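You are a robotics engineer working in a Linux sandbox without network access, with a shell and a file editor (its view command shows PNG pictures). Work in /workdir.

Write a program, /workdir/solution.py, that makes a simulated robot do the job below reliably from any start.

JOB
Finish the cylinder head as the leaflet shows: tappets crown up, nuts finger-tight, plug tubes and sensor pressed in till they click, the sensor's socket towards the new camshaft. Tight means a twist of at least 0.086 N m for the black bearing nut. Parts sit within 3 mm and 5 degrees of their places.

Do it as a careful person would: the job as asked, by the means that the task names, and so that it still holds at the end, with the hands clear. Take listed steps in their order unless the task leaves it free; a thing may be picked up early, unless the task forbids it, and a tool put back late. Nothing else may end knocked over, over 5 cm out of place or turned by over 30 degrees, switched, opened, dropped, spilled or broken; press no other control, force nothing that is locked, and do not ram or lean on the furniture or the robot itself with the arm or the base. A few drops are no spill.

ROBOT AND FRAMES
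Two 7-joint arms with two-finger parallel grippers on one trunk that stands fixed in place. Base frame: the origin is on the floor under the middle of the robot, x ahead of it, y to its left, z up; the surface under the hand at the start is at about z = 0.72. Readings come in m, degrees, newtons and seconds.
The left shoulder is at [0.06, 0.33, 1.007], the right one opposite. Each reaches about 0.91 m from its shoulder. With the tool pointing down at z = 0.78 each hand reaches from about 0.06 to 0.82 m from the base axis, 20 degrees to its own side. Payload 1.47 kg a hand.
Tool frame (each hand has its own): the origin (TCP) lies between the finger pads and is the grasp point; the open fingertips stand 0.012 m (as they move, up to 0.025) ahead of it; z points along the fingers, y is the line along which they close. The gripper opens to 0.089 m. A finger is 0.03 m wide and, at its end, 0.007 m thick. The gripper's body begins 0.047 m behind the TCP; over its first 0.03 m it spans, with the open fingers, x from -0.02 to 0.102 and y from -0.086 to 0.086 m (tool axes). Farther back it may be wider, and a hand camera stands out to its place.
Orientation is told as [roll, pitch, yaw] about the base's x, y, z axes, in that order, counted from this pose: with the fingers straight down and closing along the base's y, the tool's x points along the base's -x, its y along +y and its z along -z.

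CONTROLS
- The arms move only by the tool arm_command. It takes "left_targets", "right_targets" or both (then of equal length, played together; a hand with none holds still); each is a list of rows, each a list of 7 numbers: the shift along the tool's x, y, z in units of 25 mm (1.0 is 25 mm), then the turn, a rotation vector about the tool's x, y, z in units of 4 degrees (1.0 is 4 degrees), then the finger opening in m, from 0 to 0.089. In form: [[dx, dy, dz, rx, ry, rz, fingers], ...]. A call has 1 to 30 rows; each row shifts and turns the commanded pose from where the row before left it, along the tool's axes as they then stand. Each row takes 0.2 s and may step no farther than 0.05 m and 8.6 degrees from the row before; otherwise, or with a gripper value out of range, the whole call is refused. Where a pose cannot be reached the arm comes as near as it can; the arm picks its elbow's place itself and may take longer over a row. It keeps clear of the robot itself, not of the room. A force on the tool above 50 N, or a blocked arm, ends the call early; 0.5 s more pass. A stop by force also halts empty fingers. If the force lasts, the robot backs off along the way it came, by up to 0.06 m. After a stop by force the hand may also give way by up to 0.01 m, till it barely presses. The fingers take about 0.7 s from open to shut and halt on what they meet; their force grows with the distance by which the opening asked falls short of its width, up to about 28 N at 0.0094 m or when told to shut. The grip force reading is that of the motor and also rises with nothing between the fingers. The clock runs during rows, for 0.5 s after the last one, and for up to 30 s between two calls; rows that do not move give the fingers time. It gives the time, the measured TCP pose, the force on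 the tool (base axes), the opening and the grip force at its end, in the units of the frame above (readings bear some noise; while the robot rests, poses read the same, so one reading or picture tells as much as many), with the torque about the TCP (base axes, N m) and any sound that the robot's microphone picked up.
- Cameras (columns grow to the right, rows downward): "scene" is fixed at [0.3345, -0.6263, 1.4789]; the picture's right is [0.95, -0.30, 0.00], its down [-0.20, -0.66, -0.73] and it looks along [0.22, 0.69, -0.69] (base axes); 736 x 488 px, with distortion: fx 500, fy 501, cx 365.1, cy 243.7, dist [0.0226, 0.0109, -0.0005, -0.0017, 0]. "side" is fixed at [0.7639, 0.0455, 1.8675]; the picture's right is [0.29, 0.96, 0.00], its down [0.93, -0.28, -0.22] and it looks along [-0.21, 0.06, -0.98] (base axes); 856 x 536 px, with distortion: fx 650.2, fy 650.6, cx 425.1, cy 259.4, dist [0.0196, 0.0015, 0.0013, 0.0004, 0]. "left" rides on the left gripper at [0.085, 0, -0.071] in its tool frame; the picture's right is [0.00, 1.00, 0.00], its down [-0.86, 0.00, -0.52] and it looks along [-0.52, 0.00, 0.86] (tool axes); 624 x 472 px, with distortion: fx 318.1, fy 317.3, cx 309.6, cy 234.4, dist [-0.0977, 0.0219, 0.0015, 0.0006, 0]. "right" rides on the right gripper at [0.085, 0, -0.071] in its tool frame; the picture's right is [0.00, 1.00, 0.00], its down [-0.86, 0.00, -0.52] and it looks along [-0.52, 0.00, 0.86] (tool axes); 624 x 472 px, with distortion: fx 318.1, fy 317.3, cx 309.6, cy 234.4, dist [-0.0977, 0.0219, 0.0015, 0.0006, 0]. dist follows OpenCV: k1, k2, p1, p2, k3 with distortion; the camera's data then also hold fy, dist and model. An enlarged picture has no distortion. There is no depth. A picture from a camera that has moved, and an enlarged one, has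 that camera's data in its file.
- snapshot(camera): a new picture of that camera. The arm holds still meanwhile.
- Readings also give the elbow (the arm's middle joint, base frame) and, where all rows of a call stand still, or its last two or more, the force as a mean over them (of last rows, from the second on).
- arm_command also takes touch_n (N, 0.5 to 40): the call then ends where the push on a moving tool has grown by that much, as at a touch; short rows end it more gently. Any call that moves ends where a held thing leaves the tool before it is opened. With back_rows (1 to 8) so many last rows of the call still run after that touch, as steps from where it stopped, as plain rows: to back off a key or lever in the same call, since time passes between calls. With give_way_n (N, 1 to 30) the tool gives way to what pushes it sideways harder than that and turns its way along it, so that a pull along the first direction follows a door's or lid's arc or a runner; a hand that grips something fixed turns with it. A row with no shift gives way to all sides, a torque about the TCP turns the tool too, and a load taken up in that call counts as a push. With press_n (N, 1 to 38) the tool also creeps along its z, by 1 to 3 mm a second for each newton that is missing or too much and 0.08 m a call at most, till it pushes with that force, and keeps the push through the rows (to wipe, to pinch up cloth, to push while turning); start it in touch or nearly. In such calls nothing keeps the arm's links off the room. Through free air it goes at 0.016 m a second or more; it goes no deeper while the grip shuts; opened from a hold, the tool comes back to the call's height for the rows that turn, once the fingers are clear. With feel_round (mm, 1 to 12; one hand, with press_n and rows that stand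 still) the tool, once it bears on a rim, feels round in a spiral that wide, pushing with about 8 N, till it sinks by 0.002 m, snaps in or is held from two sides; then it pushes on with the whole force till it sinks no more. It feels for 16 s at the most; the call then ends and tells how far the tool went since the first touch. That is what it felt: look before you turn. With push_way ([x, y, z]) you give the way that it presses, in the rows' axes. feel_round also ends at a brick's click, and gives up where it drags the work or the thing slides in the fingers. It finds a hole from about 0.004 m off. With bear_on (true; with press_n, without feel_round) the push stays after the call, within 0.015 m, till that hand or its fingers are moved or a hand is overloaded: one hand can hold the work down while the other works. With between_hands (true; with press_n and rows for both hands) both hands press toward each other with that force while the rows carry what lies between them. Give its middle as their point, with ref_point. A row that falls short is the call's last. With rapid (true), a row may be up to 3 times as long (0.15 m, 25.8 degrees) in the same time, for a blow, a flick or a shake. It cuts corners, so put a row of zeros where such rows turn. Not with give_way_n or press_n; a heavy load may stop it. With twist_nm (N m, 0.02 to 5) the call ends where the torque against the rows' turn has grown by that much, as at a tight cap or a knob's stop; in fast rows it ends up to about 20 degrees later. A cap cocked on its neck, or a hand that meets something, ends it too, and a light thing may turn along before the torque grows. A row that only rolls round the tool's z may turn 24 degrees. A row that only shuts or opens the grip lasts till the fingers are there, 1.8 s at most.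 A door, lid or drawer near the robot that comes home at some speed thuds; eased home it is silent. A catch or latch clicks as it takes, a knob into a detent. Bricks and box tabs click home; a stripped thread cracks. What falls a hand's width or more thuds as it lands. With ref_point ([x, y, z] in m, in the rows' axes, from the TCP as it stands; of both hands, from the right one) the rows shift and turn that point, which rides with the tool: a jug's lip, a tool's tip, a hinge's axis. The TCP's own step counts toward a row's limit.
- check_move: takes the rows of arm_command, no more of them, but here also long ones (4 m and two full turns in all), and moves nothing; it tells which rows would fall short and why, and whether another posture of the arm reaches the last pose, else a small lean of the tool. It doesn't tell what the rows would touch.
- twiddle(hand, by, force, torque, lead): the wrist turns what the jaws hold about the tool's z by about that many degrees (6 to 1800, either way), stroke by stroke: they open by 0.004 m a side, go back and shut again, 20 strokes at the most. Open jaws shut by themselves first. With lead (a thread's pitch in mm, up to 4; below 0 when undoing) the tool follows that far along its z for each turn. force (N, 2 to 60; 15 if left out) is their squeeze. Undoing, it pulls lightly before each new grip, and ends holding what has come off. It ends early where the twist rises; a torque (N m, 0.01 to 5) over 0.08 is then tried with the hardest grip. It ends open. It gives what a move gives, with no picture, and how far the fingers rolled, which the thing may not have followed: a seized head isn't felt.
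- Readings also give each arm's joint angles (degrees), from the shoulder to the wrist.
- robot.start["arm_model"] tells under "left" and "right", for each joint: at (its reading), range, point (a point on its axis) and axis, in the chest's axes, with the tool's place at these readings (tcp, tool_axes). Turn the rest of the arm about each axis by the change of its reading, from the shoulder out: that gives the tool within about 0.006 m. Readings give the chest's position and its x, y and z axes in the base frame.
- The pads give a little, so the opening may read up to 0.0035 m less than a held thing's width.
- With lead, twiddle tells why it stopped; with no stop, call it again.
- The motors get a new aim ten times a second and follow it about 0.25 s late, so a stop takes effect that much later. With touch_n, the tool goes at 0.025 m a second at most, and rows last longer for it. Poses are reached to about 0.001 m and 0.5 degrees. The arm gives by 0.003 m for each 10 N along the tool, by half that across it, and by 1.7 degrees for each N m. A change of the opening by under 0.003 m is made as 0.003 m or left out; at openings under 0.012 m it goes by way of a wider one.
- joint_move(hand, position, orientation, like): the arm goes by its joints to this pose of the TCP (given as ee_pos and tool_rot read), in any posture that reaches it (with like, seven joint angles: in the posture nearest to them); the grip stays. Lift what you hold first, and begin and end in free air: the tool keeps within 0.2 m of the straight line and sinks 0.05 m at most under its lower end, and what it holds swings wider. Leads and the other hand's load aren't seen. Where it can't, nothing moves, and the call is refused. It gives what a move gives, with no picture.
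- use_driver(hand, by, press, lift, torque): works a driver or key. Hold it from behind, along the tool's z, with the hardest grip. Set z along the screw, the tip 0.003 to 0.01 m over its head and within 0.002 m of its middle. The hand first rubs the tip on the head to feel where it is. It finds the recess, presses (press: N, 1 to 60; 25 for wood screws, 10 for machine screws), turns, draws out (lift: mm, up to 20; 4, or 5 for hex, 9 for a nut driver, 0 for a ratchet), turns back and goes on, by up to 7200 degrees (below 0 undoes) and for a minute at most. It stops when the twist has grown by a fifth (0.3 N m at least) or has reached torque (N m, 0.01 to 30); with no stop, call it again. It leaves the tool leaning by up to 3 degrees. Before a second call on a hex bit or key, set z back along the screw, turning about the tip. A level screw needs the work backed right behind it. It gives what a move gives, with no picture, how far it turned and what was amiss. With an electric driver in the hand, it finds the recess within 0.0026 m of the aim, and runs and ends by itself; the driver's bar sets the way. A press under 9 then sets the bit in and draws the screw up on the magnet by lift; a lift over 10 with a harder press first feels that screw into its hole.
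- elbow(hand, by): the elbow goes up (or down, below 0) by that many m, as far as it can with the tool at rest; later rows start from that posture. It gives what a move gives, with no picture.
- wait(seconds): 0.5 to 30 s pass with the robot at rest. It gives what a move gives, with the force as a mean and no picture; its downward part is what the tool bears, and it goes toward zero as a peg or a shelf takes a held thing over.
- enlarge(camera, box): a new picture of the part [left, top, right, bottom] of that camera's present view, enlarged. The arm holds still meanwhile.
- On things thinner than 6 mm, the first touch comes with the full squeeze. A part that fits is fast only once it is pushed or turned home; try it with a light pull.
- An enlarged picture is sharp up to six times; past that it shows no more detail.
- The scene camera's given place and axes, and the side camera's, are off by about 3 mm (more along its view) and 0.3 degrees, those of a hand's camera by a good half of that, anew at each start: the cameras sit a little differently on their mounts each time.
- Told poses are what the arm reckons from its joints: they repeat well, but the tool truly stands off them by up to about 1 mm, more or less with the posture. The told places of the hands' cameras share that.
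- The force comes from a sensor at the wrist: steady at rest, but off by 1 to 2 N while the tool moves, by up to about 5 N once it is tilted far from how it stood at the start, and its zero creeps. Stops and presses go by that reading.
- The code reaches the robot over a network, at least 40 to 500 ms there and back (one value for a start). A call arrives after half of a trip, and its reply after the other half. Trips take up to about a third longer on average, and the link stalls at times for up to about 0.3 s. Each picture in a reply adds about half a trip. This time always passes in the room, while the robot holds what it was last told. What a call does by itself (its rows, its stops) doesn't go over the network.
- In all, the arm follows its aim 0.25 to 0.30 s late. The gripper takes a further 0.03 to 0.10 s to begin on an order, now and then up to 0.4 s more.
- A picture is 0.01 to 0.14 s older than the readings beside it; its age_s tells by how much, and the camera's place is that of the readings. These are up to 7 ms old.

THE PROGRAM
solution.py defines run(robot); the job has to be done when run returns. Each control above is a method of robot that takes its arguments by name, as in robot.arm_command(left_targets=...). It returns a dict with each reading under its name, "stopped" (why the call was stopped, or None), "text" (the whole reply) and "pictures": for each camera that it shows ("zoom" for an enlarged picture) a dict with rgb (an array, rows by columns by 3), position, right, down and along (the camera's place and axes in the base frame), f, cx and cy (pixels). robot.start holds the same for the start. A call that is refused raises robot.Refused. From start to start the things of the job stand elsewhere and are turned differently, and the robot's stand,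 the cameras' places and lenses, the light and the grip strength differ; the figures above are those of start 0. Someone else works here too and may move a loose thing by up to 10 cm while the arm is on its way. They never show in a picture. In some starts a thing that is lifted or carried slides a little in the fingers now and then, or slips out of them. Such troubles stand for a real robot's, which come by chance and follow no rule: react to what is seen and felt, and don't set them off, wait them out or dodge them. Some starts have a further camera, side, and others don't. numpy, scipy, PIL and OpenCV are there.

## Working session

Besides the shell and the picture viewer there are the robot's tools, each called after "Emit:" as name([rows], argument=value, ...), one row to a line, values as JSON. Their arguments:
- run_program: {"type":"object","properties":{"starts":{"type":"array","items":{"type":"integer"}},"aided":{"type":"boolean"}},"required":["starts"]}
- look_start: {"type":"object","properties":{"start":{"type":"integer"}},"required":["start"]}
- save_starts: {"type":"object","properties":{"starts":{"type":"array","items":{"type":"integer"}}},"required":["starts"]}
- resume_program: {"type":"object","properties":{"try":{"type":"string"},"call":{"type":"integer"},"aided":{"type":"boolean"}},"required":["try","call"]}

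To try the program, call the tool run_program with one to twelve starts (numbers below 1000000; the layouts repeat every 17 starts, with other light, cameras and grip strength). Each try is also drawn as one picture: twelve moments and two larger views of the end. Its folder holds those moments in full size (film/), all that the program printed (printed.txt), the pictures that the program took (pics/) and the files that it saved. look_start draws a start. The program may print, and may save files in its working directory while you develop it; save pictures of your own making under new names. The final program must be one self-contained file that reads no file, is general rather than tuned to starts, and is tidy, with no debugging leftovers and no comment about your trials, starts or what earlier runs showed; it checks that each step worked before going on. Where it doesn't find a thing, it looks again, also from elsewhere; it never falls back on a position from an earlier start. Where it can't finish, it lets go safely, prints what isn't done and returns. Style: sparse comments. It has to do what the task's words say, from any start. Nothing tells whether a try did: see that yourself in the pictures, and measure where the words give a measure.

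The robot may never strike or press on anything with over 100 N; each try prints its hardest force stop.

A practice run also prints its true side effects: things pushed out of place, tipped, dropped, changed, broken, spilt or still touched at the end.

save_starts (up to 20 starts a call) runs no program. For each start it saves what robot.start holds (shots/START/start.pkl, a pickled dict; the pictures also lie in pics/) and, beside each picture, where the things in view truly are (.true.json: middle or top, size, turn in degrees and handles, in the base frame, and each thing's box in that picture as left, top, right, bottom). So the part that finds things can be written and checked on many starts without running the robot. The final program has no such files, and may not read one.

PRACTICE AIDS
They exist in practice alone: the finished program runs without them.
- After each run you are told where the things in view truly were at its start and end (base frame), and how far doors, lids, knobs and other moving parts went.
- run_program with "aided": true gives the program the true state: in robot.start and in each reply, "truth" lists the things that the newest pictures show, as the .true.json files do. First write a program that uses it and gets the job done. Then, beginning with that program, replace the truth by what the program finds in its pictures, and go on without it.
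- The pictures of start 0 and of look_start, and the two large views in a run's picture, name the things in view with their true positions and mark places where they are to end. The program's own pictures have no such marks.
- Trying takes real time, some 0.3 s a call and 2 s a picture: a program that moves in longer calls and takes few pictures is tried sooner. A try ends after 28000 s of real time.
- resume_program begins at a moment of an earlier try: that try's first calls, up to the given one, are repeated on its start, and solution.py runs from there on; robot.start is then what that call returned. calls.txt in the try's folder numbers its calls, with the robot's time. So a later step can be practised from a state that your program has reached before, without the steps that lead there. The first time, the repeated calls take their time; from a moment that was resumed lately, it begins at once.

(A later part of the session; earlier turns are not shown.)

View /tmp/m.png

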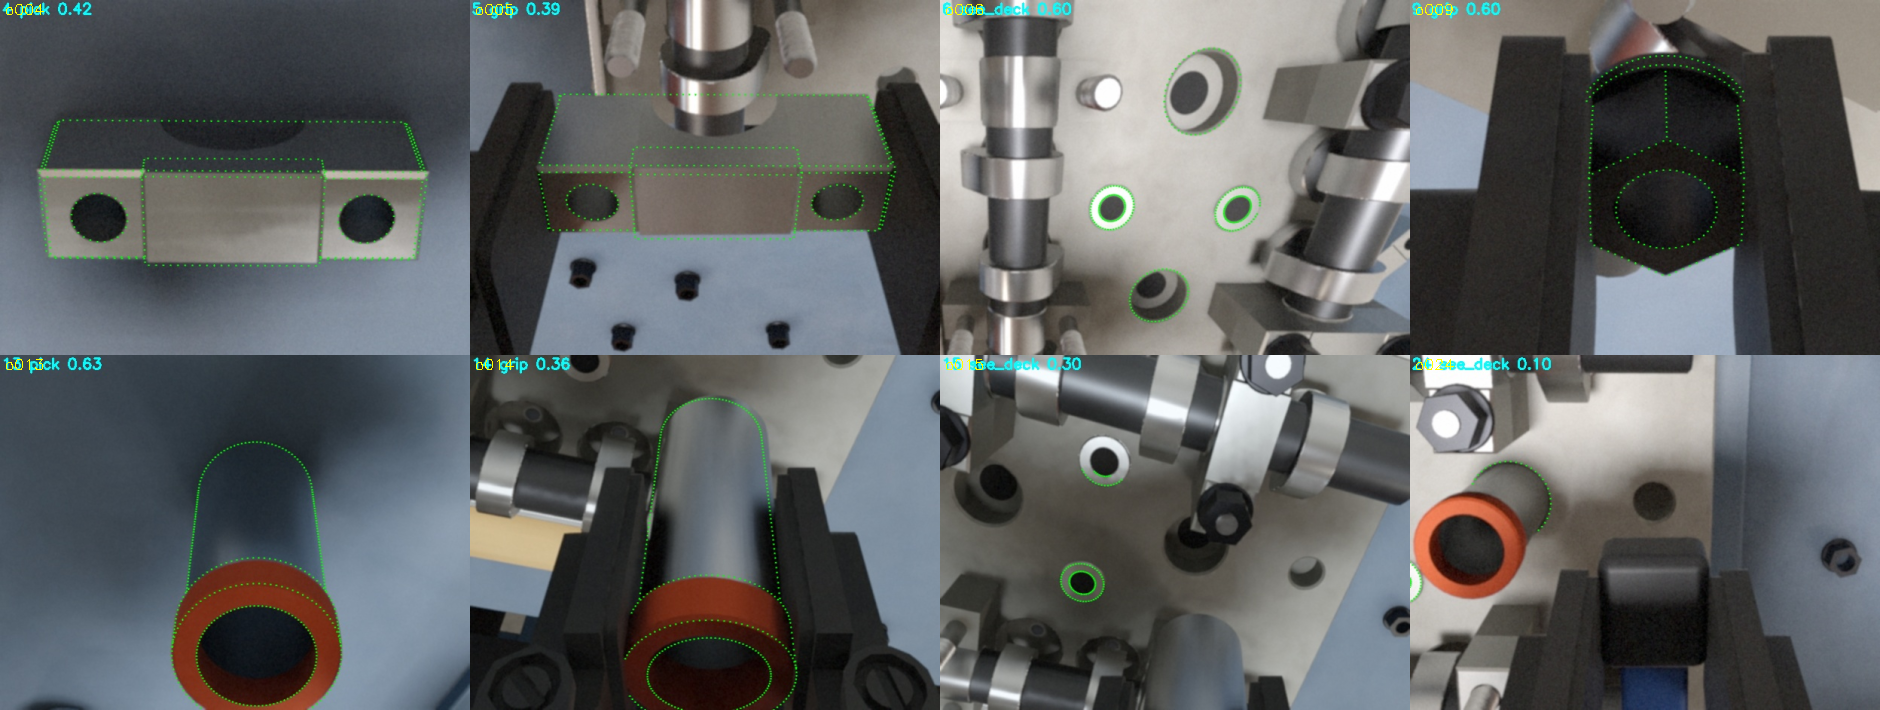

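```bash
cd /workdir; wc -l src/* dev/*; cat dev/build.sh
```

```text
   93 src/00_head.py
  101 src/05_shapes.py
  181 src/10_arm.py
   62 src/20_room.py
   87 src/25_kinds.py
  131 src/30_view.py
   97 src/35_search.py
  210 src/40_cell.py
  222 src/50_handling.py
   33 dev/base0.py
    2 dev/build.sh
    1 dev/cal006.npy
    2 dev/cal008.npy
   33 dev/cal1.py
   23 dev/cal2.py
   46 dev/d0.py
   20 dev/d1.py
   10 dev/g1.py
    5 dev/g2.py
   27 dev/g3.py
   17 dev/g4.py
    3 dev/g5.py
   38 dev/kin0.py
   30 dev/lib.py
   10 dev/m.py
   16 dev/o1.py
   48 dev/t.py
   20 dev/v1.py
   29 dev/v2.py
   18 dev/v3.py
   10 dev/v4.py
   14 dev/v5.py
   26 dev/x1.py
   10 dev/x2.py
    1 dev/x3.py
   21 dev/x4.py
 1697 total
#!/bin/bash
cd /workdir; cat src/*.py "$@" > solution.py
```

```bash
cd /workdir; cat src/00_head.py src/05_shapes.py
```

```text
"""Finishes the inlet side of the cylinder head: tappets, sensor, camshaft, caps, nuts, plug tubes."""
import itertools

import cv2
import numpy as np
from scipy.spatial import ConvexHull
from scipy.spatial.transform import Rotation

BENCH = 0.72
MM = 0.001
X, Y, Z = np.eye(3)
DOWN = np.diag([-1.0, 1.0, -1.0])
WIDE = 0.089


class Trouble(Exception):
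    """A step did not work out."""


def vec(*values):
    return np.array(values, float)


def norm(v):
    return np.linalg.norm(v, axis=-1)


def unit(v):
    return v / (norm(v)[..., None] + 1e-12)


def turn_by(vector):
    return Rotation.from_rotvec(vector).as_matrix()


def rot(axis, degrees):
    return turn_by(np.radians(np.asarray(degrees, float))[..., None] * axis)


def rotvec(matrix):
    return Rotation.from_matrix(matrix).as_rotvec()


def angle_between(a, b):
    return np.degrees(np.arccos(np.clip(((a * b).sum((-1, -2)) - 1) / 2, -1, 1)))


def heading(v):
    return np.degrees(np.arctan2(v[..., 1], v[..., 0]))


def aligning(a, b):
    """The shortest turn that takes the direction a to b."""
    return turn_by(unit(np.cross(a, b)) * np.arccos(np.clip((a * b).sum(-1, keepdims=True), -1, 1)))


class Pose:
    """A place and axes, or an array of them."""

    def __init__(self, p=(0, 0, 0), R=np.eye(3)):
        p, R = np.asarray(p, float), np.asarray(R, float)
        shape = np.broadcast_shapes(p.shape[:-1], R.shape[:-2])
        self.p, self.R = np.broadcast_to(p, shape + (3,)).copy(), np.broadcast_to(R, shape + (3, 3)).copy()

    @staticmethod
    def stack(poses):
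        return Pose([a.p for a in poses], [a.R for a in poses])

    def __getitem__(self, index):
        return Pose(self.p[index], self.R[index])

    def __matmul__(self, other):
        if isinstance(other, Pose):
            return Pose(self.p + (self.R @ other.p[..., None])[..., 0], self.R @ other.R)
        return np.asarray(other, float) @ self.R.swapaxes(-1, -2) + (self.p if self.p.ndim == 1 else self.p[:, None])

    @property
    def inv(self):
        return Pose(R=self.R.swapaxes(-1, -2)) @ Pose(-self.p)

    def moved(self, shift):
        return Pose(self.p + shift, self.R)

    def varied(self, x):
        """Shifted by x[:3] and turned about its origin by the rotation vector x[3:6]."""
        return Pose(self.p + x[:3], turn_by(x[3:6]) @ self.R)

    def towards(self, other, share):
        return Pose(self.p + share * (other.p - self.p), self.R @ turn_by(share * rotvec(self.R.T @ other.R)))


def tool_axes(yaw):
    return rot(Z, yaw) @ DOWN


# ---------------------------------------------------------------- outlines of the parts (sizes in mm)

def ring(radius, z, x=0.0, y=0.0, n=48):
    a = np.arange(n) * 2 * np.pi / n
    return np.c_[x + radius * np.cos(a), y + radius * np.sin(a), np.full(n, z)]


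def post(radius, low, high, x=0.0, y=0.0, n=48):
    return np.vstack([ring(radius, low, x, y, n), ring(radius, high, x, y, n)])


def turned(*profile):
    return np.vstack([ring(radius, z) for radius, z in profile])


def brick(xs, ys, zs, edge=0.0, steps=1):
    """A box whose edges are chamfered, or rounded in more steps."""
    ball = unit(np.array([w for w in itertools.product(range(steps + 1), repeat=3) if sum(w) == steps], float))
    return np.vstack([[xs[i], ys[j], zs[k]] + edge * (ball - 1) * (2 * vec(i, j, k) - 1)
                      for i, j, k in itertools.product((0, 1), repeat=3)])


def lying(points):
    return points[:, [0, 2, 1]]


class Shape:
    """Convex solids, and rims (closed lines on a level face, with the way that the face looks)."""

    def __init__(self, solids, rims=(), spacing=1.2):
        self.solids, self.hulls, lines = [corners * MM for corners in solids], [], []
        for corners in solids:
            hull = ConvexHull(corners * MM)
            self.hulls.append(np.unique(hull.equations.round(7), axis=0))
            for face, (simplex, others) in enumerate(zip(hull.simplices, hull.neighbors)):
                for k, other in enumerate(others):
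                    normals = hull.equations[[face, other], :3]
                    if other > face and normals[0] @ normals[1] < 0.9999:
                        lines.append((*hull.points[np.delete(simplex, k)], *normals))
        for rim, way in rims:
            lines += [(a, b, way * Z, way * Z) for a, b in zip(rim * MM, np.roll(rim, 1, 0) * MM)]
        marks = []
        for a, b, one, other in lines:
            n = int(np.ceil(norm(b - a) / (spacing * MM)))
            marks += [(a + (b - a) * (i + 0.5) / n, unit(b - a), one, other) for i in range(n)]
        self.points, self.tangents, self.one, self.other = np.array(marks).transpose(1, 0, 2)
        bend = (self.one * self.other).sum(1)
        self.sharp = (bend < 0.72) | (bend > 0.9999)

    def hides(self, points, eye):
        hidden = np.zeros(len(points), bool)
        rays = unit(points - eye)
        for planes, corners in zip(self.hulls, self.solids):
            middle = corners.mean(0)
            near = norm(np.cross(rays, middle - eye)) < norm(corners - middle).max()
            if not near.any():
                continue
            begin = points[near] @ planes[:, :3].T + planes[:, 3] + 0.0001
            change = (eye - points[near]) @ planes[:, :3].T
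            cross = -begin / np.where(change == 0, 1e-12, change)
            hidden[near] |= np.where(change < 0, cross, 0).max(1) < np.where(change >= 0, cross, 1).min(1)
        return hidden

    def outline(self, pose, eye, screens=()):
        """The edge points that the eye sees, with their tangents, in the shape's own frame."""
        own = pose.inv @ eye
        one, other = [((own - self.points) * n).sum(1) > 0 for n in (self.one, self.other)]
        seen = np.flatnonzero((one != other) | (one & self.sharp))
        for shape, place in [(self, pose), *screens]:
            seen = seen[~shape.hides(place.inv @ pose @ self.points[seen], place.inv @ eye)]
        return self.points[seen], self.tangents[seen]


def lobe(y, nose):
    a = np.radians(nose)
    return lying(np.vstack([post(14.7, y - 6, y + 6, n=32), post(7.5, y - 6, y + 6, 14 * np.cos(a), 14 * np.sin(a), 32)]))


DECK, INLET = 70, -67
SADDLES = (-82, 0, 82)
BORES = [(INLET, y + side) for y in SADDLES for side in (-23, 23)]
STUDS = [(INLET + side, y) for y in SADDLES for side in (-21, 21)]
WASHERS = [(x, y) for x in (-28, 24) for y in (-41, 41, 130)]
WELLS, SENSOR_HOLE = [(0, y) for y in SADDLES], (0, -130)

DECK_SHAPE = Shape([], [(ring(r, DECK + 2.2, *at), 1) for at in WASHERS for r in (5.4, 8.9)]
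                   + [(ring(13.6, DECK, *at), 1) for at in WELLS], 3)
TAPPET_SHAPE = Shape([turned((13.2, 0), (14, 0.8), (14, 23.2), (13.2, 24))])
SENSOR_SHAPE = Shape([brick((-11.9, 11.9), (-10.9, 10.9), (0, 15.3), 2.4, 3), brick((-26.4, -10), (-6.9, 6.9), (3.1, 12.8), 1.3, 3),
                      turned((5.1, -13.6), (6.5, -12.1), (6.5, 1)), post(6.7, -8.2, -6.6)], spacing=0.8)
CAM_SHAPE = Shape([lying(post(*size, n=32)) for size in ((11, -139, 160), (24, 158, 165), (14.4, 69.3, 72), (14.4, 92, 94.7),
                                                          *[(11.8, y - 9, y + 9) for y in SADDLES])]
                  + [lobe(y + side, nose) for y, nose in zip(SADDLES, (-30, 210, 90)) for side in (-23, 23)], spacing=2.5)
CAP_SHAPE = Shape([brick((-30, 30), (-8, 8), (0, 20), 0.8), brick((-14, 14), (-8, 8), (15, 21.2))],
                  [(ring(4.45, z, x, n=24), way) for x in (-21, 21) for z, way in ((20, 1), (0, -1))])
NUT_SHAPE = Shape([post(8.3, 0, 1.4), post(7.5, 1, 11, n=6)], [(ring(4.3, 11), 1), (ring(4.3, 0), -1)], 0.7)
TUBE_SHAPE = Shape([turned((11.7, 0), (12.4, 0.7), (12.4, 60)), post(13.7, 55.5, 64)],
                   [(ring(9.7, 64), 1), (ring(9.7, 0), -1)])
BLOCK_SHAPE = Shape([brick((-20, 20), (-20, 20), (0, 20), 1)], [(ring(8.4, 20), 1), (ring(7.3, 19), 1)], 2)
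```

```bash
cd /workdir; cat src/10_arm.py src/20_room.py src/25_kinds.py
```

```text
# ---------------------------------------------------------------- the arms

def tip_reach(opening):
    """How far the fingertips stand ahead of the TCP."""
    return np.sqrt(0.055 ** 2 - (0.0355 - (WIDE - opening) / 2) ** 2) - 0.0303


def hand_balls(opening, closing_to=None):
    """The gripper, camera and wrist as balls (x, y, z, radius) in the tool frame; the tips' corners come first."""
    h, t = opening / 2, tip_reach(closing_to or opening)
    balls = [(x, s * (h + y), t, 0) for x in (-0.015, 0.015) for y in (0, 0.007) for s in (-1, 1)]
    for s in (-1, 1):
        balls += [(x, s * (h + 0.0035), t - z, 0.0035) for z in (0.0035, 0.011, 0.019, 0.027, 0.035)
                  for x in (-0.0115, -0.006, 0, 0.006, 0.0115)]
        balls += [(x, s * (h + 0.007), t - z, 0.0065) for x in (-0.006, 0.006) for z in (0.015, 0.025, 0.035)]
        balls += [(0, s * (h + y), t - z, 0.014) for y, z in ((0.01, 0.048), (0.025, 0.06), (0.04, 0.072))]
        balls += [(0, s * y, -z, r) for y, z, r in
                  ((0.01, 0.07, 0.024), (0.032, 0.07, 0.024), (0.024, 0.1, 0.034), (0.012, 0.14, 0.042))]
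    balls += [(0.091, 0, -0.078, 0.027), (0.06, 0, -0.108, 0.015), (-0.042, 0, -0.1, 0.026),
              (0, 0, -0.185, 0.055), (0, 0, -0.25, 0.055)]
    return np.array(balls)


def placed(balls, poses):
    middles = poses @ balls[:, :3]
    return np.concatenate([middles, np.broadcast_to(balls[:, 3:], (*middles.shape[:-1], 1))], -1)


def finger_shape(opening):
    h, t = opening / 2 / MM, tip_reach(opening) / MM
    return Shape([np.array([(x, s * (h + y), t - z) for x in (-15.5, 15.5) for y, z in ((0, -0.5), (8, -0.5), (0, 70), (45, 70))])
                  for s in (-1, 1)], spacing=50)


class Chain:
    """Kinematics of one arm, for many poses at once."""

    def __init__(self, start, side):
        model = start["arm_model"][side]
        chest = Pose(start["chest position"], np.array(start["chest axes"]).T)
        self.at, self.range = np.radians(model["at"]), np.radians(model["range"])
        self.points = chest @ model["point"]
        self.axes = unit(np.array(model["axis"]) @ chest.R.T)
        self.tool = chest @ Pose(model["tcp"], np.array(model["tool_axes"]).T)
        self.shoulder = self.points[0]
        self.sign = np.sign(self.axes[0, 2])
        self.cross = np.array([np.cross(np.eye(3), a) for a in self.axes])

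    def forward(self, q):
        R, t = np.tile(np.eye(3), (len(q), 1, 1)), np.zeros((len(q), 3))
        points, axes = [], []
        for point, axis, K, a in zip(self.points, self.axes, self.cross, (q - self.at).T[:, :, None, None]):
            points.append(R @ point + t)
            axes.append(R @ axis)
            R = R @ (np.eye(3) + np.sin(a) * K + (1 - np.cos(a)) * (K @ K))
            t = points[-1] - R @ point
        return R @ self.tool.p + t, R @ self.tool.R, np.stack(points, 1), np.stack(axes, 1)

    def solve(self, poses, q=None):
        """Elbow-up joint angles for the poses, and the degrees that are left to the nearest limit."""
        p, R = poses.p, poses.R
        if q is None:
            bearing = np.arctan2(p[:, 1] - self.shoulder[1], p[:, 0] - self.shoulder[0])
            roll = bearing - np.arctan2(-R[:, 0, 1], R[:, 1, 1]) + np.pi
            q = np.tile([0, 0.2, 0, 1.8, 0, 1.2, 0], (len(p), 1))
            q[:, 0], q[:, 6] = self.sign * bearing, self.sign * roll
        free = [0, 1, 3, 4, 5, 6]
        q = np.array(q, float)
        q[:, 2] = 0
        for _ in range(18):
            tip, axes_now, points, axes = self.forward(q)
            miss = np.c_[p - tip, 0.3 * rotvec(R @ axes_now.transpose(0, 2, 1))]
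            J = np.concatenate([np.cross(axes, tip[:, None] - points), 0.3 * axes], 2)[:, free]
            step = np.linalg.solve(J @ J.transpose(0, 2, 1) + 2e-4 * np.eye(6), J @ miss[..., None])[..., 0]
            q[:, free] += step * np.minimum(1, 0.5 / (np.abs(step).max(1, keepdims=True) + 1e-9))
            q[:, 3] = np.maximum(q[:, 3], 0.45)
        q[:, 6] = (q[:, 6] + np.pi) % (2 * np.pi) - np.pi
        return q, np.where(norm(miss) < 1e-3, self.slack(q), -99.0)

    def slack(self, q):
        limits = np.degrees(np.minimum(q - self.range[:, 0], self.range[:, 1] - q).min(1))
        stretched, flat_wrist = np.degrees(q[:, 3]) - 32, np.degrees(q[:, 5]) - 6
        return np.minimum.reduce([limits - 6, stretched, flat_wrist, 125 - np.abs(np.degrees(q[:, 4]))])

    def balls(self, q):
        """The upper arm, forearm and wrist as balls."""
        points = self.forward(q)[2]
        shoulder, elbow, wrist = points[:, 1], points[:, 3], points[:, 5]
        middles = [(shoulder + elbow) / 2] + [elbow + s * (wrist - elbow) for s in (0, 0.33, 0.67, 1)]
        return np.concatenate([np.stack(middles, 1), np.full((len(q), 5, 1), 0.075)], 2)


class Hand:
    def __init__(self, robot, side):
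        self.robot, self.side = robot, side
        self.chain = Chain(robot.start, side)
        self.mount = np.zeros(6)
        self.opening = WIDE
        self.held = self.grip = None
        self.read(robot.start)
        self.aim = self.pose

    def read(self, reply):
        def get(name):
            return reply[f"{self.side}_{name}"]
        turn = Rotation.from_euler("xyz", get("tool_rot"), degrees=True).as_matrix()
        self.pose = Pose(get("ee_pos"), turn @ DOWN)
        self.q = np.radians(get("joint angles"))
        self.force, self.moment = np.array(get("ft_force")), np.array(get("moment"))
        self.width = get("gripper_width")
        self.stopped, self.text, self.reply = reply["stopped"], reply["text"], reply

    def follow(self, poses, **options):
        """Plays the poses, one a row. False if the call was stopped."""
        for first in range(0, len(poses), 30):
            rows, begin = [], self.aim
            for pose in poses[first:first + 30]:
                step = self.aim.inv @ pose
                rows.append([*(step.p / 0.025).tolist(), *(np.degrees(rotvec(step.R)) / 4).tolist(),
                             float(self.opening)])
                self.aim = pose
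            self.read(self.robot.arm_command(**{f"{self.side}_targets": rows}, **options))
            if self.stopped or options.keys() & {"press_n", "give_way_n"}:
                way = self.aim.p - begin.p
                if "touch_n" in options and norm(way) > 1e-4 and angle_between(begin.R, self.aim.R) < 1:
                    self.aim = begin.towards(self.aim, (self.pose.p - begin.p) @ way / (way @ way))
                if norm(self.aim.p - self.pose.p) > 0.002 or "touch_n" not in options:
                    self.aim = self.pose
            if self.stopped:
                return False
        return True

    def line(self, goal, step=0.02, **options):
        return self.follow(between(self.aim, goal, step) or [goal], **options)

    def shift(self, by, step=0.02, **options):
        return self.line(self.aim.moved(by), step, **options)

    def settle(self, goal, within=0.0003):
        """Corrects the aim until the measured pose is the goal."""
        for gain in (1, 0.8, 0.7, 0.6, 0.5):
            miss, turn = goal.p - self.pose.p, rotvec(goal.R @ self.pose.R.T)
            if norm(miss) > 0.012:
                raise Trouble(f"the {self.side} arm does not get there")
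            if norm(miss[:2]) < within and abs(miss[2]) < 2 * within and norm(turn) < 0.007:
                return
            self.line(self.aim.varied(gain * np.r_[miss, turn]))

    def fingers(self, opening):
        self.opening = opening
        self.follow([self.aim])

    def rest(self, rows=3, **options):
        return self.follow([self.aim] * rows, **options)

    def swing(self, pose, q=None):
        """Goes by the joints into the elbow-up posture. False if the call was stopped."""
        angles = Rotation.from_matrix(pose.R @ DOWN).as_euler("xyz", degrees=True)
        like = np.degrees(self.chain.solve(pose[None])[0][0] if q is None else q)
        self.read(self.robot.joint_move(hand=self.side, position=pose.p.tolist(), orientation=angles.tolist(),
                                        like=like.tolist()))
        self.aim = self.pose if self.stopped else pose
        return not self.stopped

    def cross(self, postures):
        """Goes through the postures by a joint move, or by rows where that is refused."""
        path = Pose(*self.chain.forward(postures)[:2])
        try:
            return self.swing(path[-1], postures[-1])
        except self.robot.Refused:
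            log("REFUSED", self.side, np.degrees(self.q).round(), np.degrees(postures[-1]).round(), mm(path[-1].p))
            stations = [self.aim, *path]
            return self.follow([pose for a, b in zip(stations, stations[1:]) for pose in between(a, b, 0.04)])

    def balls(self, poses, q):
        own = hand_balls(max(self.opening, self.width))
        if self.held:
            own = np.vstack([own, placed(self.held.kind.balls, self.grip.inv)])
        return np.concatenate([placed(own, poses), self.chain.balls(q)], 1)


# ---------------------------------------------------------------- keeping clear

def body(corners, frame=Pose()):
    """The box round the corners (mm), or the upright cylinder if they lie in one: (frame, half sizes, rounding)."""
    middle, half = (corners.max(0) + corners.min(0)) / 2 * MM, np.ptp(corners, axis=0) / 2 * MM
    is_round = norm(corners[:, :2] * MM - middle[:2]).max() < 1.01 * half[:2].min()
    return frame @ Pose(middle), half, half[:2].min() * is_round


def clearance(balls, bodies):
    """For each set of balls, the smallest gap to any of the bodies, up to 0.04 m."""
    gaps = np.full(balls.shape[:2], 0.04)
    low, high = balls[..., :3] - balls[..., 3:] - 0.04, balls[..., :3] + balls[..., 3:] + 0.04
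    lowest, highest = low.min(0), high.max(0)
    for frame, half, rounding in bodies:
        extent = np.abs(frame.R) @ half
        near = np.all((frame.p + extent > lowest) & (frame.p - extent < highest), axis=1)
        if near.any():
            d = np.abs((balls[:, near, :3] - frame.p) @ frame.R) - half
            side = d[..., :2] + rounding
            d = np.stack([norm(np.maximum(side, 0)) + np.minimum(side.max(2), 0) - rounding, d[..., 2]], 2)
            gaps[:, near] = np.minimum(gaps[:, near], norm(np.maximum(d, 0)) + np.minimum(d.max(2), 0) - balls[:, near, 3])
    return gaps.min(1)


def between(a, b, step=0.02):
    n = int(np.ceil(max(norm(b.p - a.p) / step, angle_between(a.R, b.R) / 6) - 1e-4))
    return [a.towards(b, s) for s in np.linspace(0, 1, n + 1)[1:]]


def plan_route(hand, goal, bodies):
    """Rows up, joint moves across and rows down to the goal, as low as keeps clear; None if there is no such way."""
    chain, begin = hand.chain, hand.aim
    ends, slack = chain.solve(Pose.stack([begin, goal]))
    if slack[1] < -3:
        return None
    room = clearance(hand.balls(Pose.stack([begin, goal]), ends), bodies)

    def raised(pose, height, inwards):
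        pull = unit((chain.shoulder - pose.p) * [1, 1, 0]) * inwards
        return pose.moved(Z * max(0, height - pose.p[2]) + pull)

    for height, inwards in itertools.product(np.arange(0.78, 1.25, 0.03), (0, 0.05, -0.05)):
        first, last = raised(begin, height, inwards), raised(goal, height, inwards)
        rise, fall = [begin] + between(begin, first, 0.03), [last] + between(last, goal, 0.03)
        up, up_slack = chain.solve(Pose.stack(rise), [ends[0]] * len(rise))
        down, down_slack = chain.solve(Pose.stack(fall), [ends[1]] * len(fall))
        up[:, 6] += 2 * np.pi * np.round((hand.q[6] - up[:, 6]) / (2 * np.pi))
        if up_slack.min() < -50 or down_slack.min() < -4 or np.ptp(down[:, 6]) > 2:
            continue
        change = down[0] - up[-1]
        legs = 1 + int(max(abs(change[0]) / 0.7, abs(change[6]) / 2.2))
        across = up[-1] + np.linspace(0, 1, 20 * legs + 1)[1:, None] * change
        q = np.vstack([up, across, down])
        path = Pose(*chain.forward(q)[:2])
        away = np.array([norm(path.p - e.p) + 0.002 * angle_between(path.R, e.R) for e in (begin, goal)]).T
        wanted = np.minimum(0.025, (np.minimum(room, 0.012) - 0.002 + 0.25 * np.maximum(0, away - 0.03)).min(1))
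        if np.all(clearance(hand.balls(path, q), bodies) >= wanted):
            return rise[1:], np.split(across, legs), fall[1:]
    return None


def is_red(c):
    return (c[..., 0] > 1.7 * c[..., 1] + 6) & (c[..., 0] > 1.7 * c[..., 2] + 6)


def is_blue(c):
    return (c[..., 2] > 1.9 * c[..., 0] + 6) & (c[..., 2] > 1.3 * c[..., 1])


def is_wood(c):
    return (c[..., 0] > 1.6 * c[..., 2] + 6) & (c[..., 1] > 1.15 * c[..., 2]) & ~is_red(c)


def rest(height, *turns):
    """How a part lies on the bench: the height of its origin in mm and the turns that lay it down."""
    R = np.eye(3)
    for axis, degrees in turns:
        R = rot(axis, degrees) @ R
    return Pose([0, 0, BENCH + height * MM], R)


def grasps(middle, closing, approach, width, face, leans=range(0, 360, 15), shifts=(0, -4, 4, -8, 8), enough=14):
    """Ways to take two faces (half sizes, mm) between the pads: tool poses in the part's frame, widths and costs."""
    axes = np.array([np.cross(closing, approach), closing, approach]).T
    spots = np.array([(x, 0, z) for x in np.arange(-face[0], face[0] + 0.1) for z in np.arange(-face[1], face[1] + 0.1)])
    rows = []
    for lean in leans:
        turn = rot(Y, lean)
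        x, _, z = (spots @ turn).T
        for shift, depth in itertools.product(shifts, np.arange(z.min() + 4, min(z.min() + 36, z.max() + 9), 1.5)):
            covered = (np.abs(x - shift) < 14.5) & (z < depth) & (z > depth - 28)
            span = norm(np.ptp(spots[covered], axis=0)) if covered.any() else 0
            if span >= 4:
                off_middle = norm(spots[covered].mean(0)) + norm(vec(x[covered].mean() - shift, z[covered].mean() - depth + 9))
                tip = vec(shift, 0, depth - tip_reach(width * MM) / MM)
                rows.append((vec(*middle) * MM + axes @ turn @ tip * MM, axes @ turn, width * MM,
                             6 * (1 - min(span / enough, 1)) + 0.06 * off_middle + 0.05 * abs(shift)))
    return rows


def lobe_grasps(roll, sign):
    """By the lobe at the camshaft's centre of mass, which the pads meet at its nose and its heel."""
    closing, approach, nose = rot(Y, roll) @ X, rot(Y, roll) @ -Z, rot(Y, -210) @ (14 * X)
    out, down = 7.5 - nose @ closing, nose @ approach
    middle = 23 * Y + (14.7 - out) / 2 * closing + down / 2 * approach
    return grasps(middle, sign * closing, approach, 14.7 + out, (6, down / 2 + 3), (0,), (-4, 4), 30)


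class Kind:
    """period: after how many degrees about its z the part looks the same (0: always)."""

    def __init__(self, name, shape, rests, period, ways=(), colour=None):
        self.name, self.shape, self.rests, self.period, self.colour = name, shape, rests, period, colour
        corners = np.vstack(shape.solids)
        self.middle, half = (corners.max(0) + corners.min(0)) / 2, np.ptp(corners, axis=0) / 2
        self.radius = norm(corners - self.middle).max()
        thick, long = np.sort(half)[1], np.eye(3)[half.argmax()] * half.max()
        self.balls = np.array([[*(self.middle + s * long * (1 - 0.7 * thick / half.max())), 1.1 * thick]
                               for s in np.linspace(-1, 1, 1 + int(2 * half.max() / thick))])
        self.alike = Pose(R=rot(Z, np.arange(0, 360, period or 15)))
        if ways:
            p, R, self.widths, self.costs = map(np.array, zip(*ways))
            self.grasps = Pose(p, R)

    def looks_right(self, views, pose):
        if self.colour is None:
            return True
        test, points = self.colour[0], pose @ (self.colour[1] * MM)
        return any(np.mean(test(view.colours(points)) & view.shows(points)) > 0.3 for view in views)


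TAPPET = Kind("tappet", TAPPET_SHAPE, [rest(0), rest(14, (Y, 90))], 0, grasps((0, 0, 12), Y, -Z, 28, (0, 11), enough=10))
SENSOR = Kind("sensor", SENSOR_SHAPE, [rest(11, (X, 90)), rest(11, (X, -90)), rest(15.3, (X, 180)), rest(12, (Y, 90))], 360,
              [way for s in (1, -1) for way in grasps((0, 0, 7.6), s * Y, -Z, 22, (10, 6), enough=20)
               + grasps((-7.2, 0, 7.6), s * X, -Z, 38.4, (6, 4))],
              (is_blue, brick((-24, -17), (-3, 3), (5, 10))))
CAMSHAFT = Kind("camshaft", CAM_SHAPE, [rest(30), rest(20, (X, 2.5))], 360,
                [way for sign in (1, -1) for roll in (0, -10, 10, -20, 20) for way in lobe_grasps(roll, sign)])
CAP = Kind("bearing cap", CAP_SHAPE, [rest(0), rest(8, (X, 90)), rest(21.2, (X, 180))], 180,
           grasps((0, 0, 10), X, -Z, 60, (7, 9), enough=18) + grasps((0, 0, 10), Y, -Z, 16, (20, 9), enough=30))
NUT = Kind("nut", NUT_SHAPE, [rest(0), rest(11, (X, 180)), rest(8.2, (Z, 30), (Y, 99))], 60,
           grasps((0, 0, 7), Y, -Z, 13, (3, 4), enough=9))
TUBE = Kind("plug tube", TUBE_SHAPE, [rest(12.4, (Y, 88.6)), rest(0), rest(64, (X, 180))], 0,
            grasps((0, 0, 34), Y, -Z, 25, (0, 30), enough=20) + grasps((0, 0, 32), Z, -X, 64, (8, 8), (0,)),
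            (is_red, ring(12, 61, n=12)))
BLOCK = Kind("block", BLOCK_SHAPE, [rest(0)], 90, colour=(is_wood, ring(14, 20, n=12)))
```

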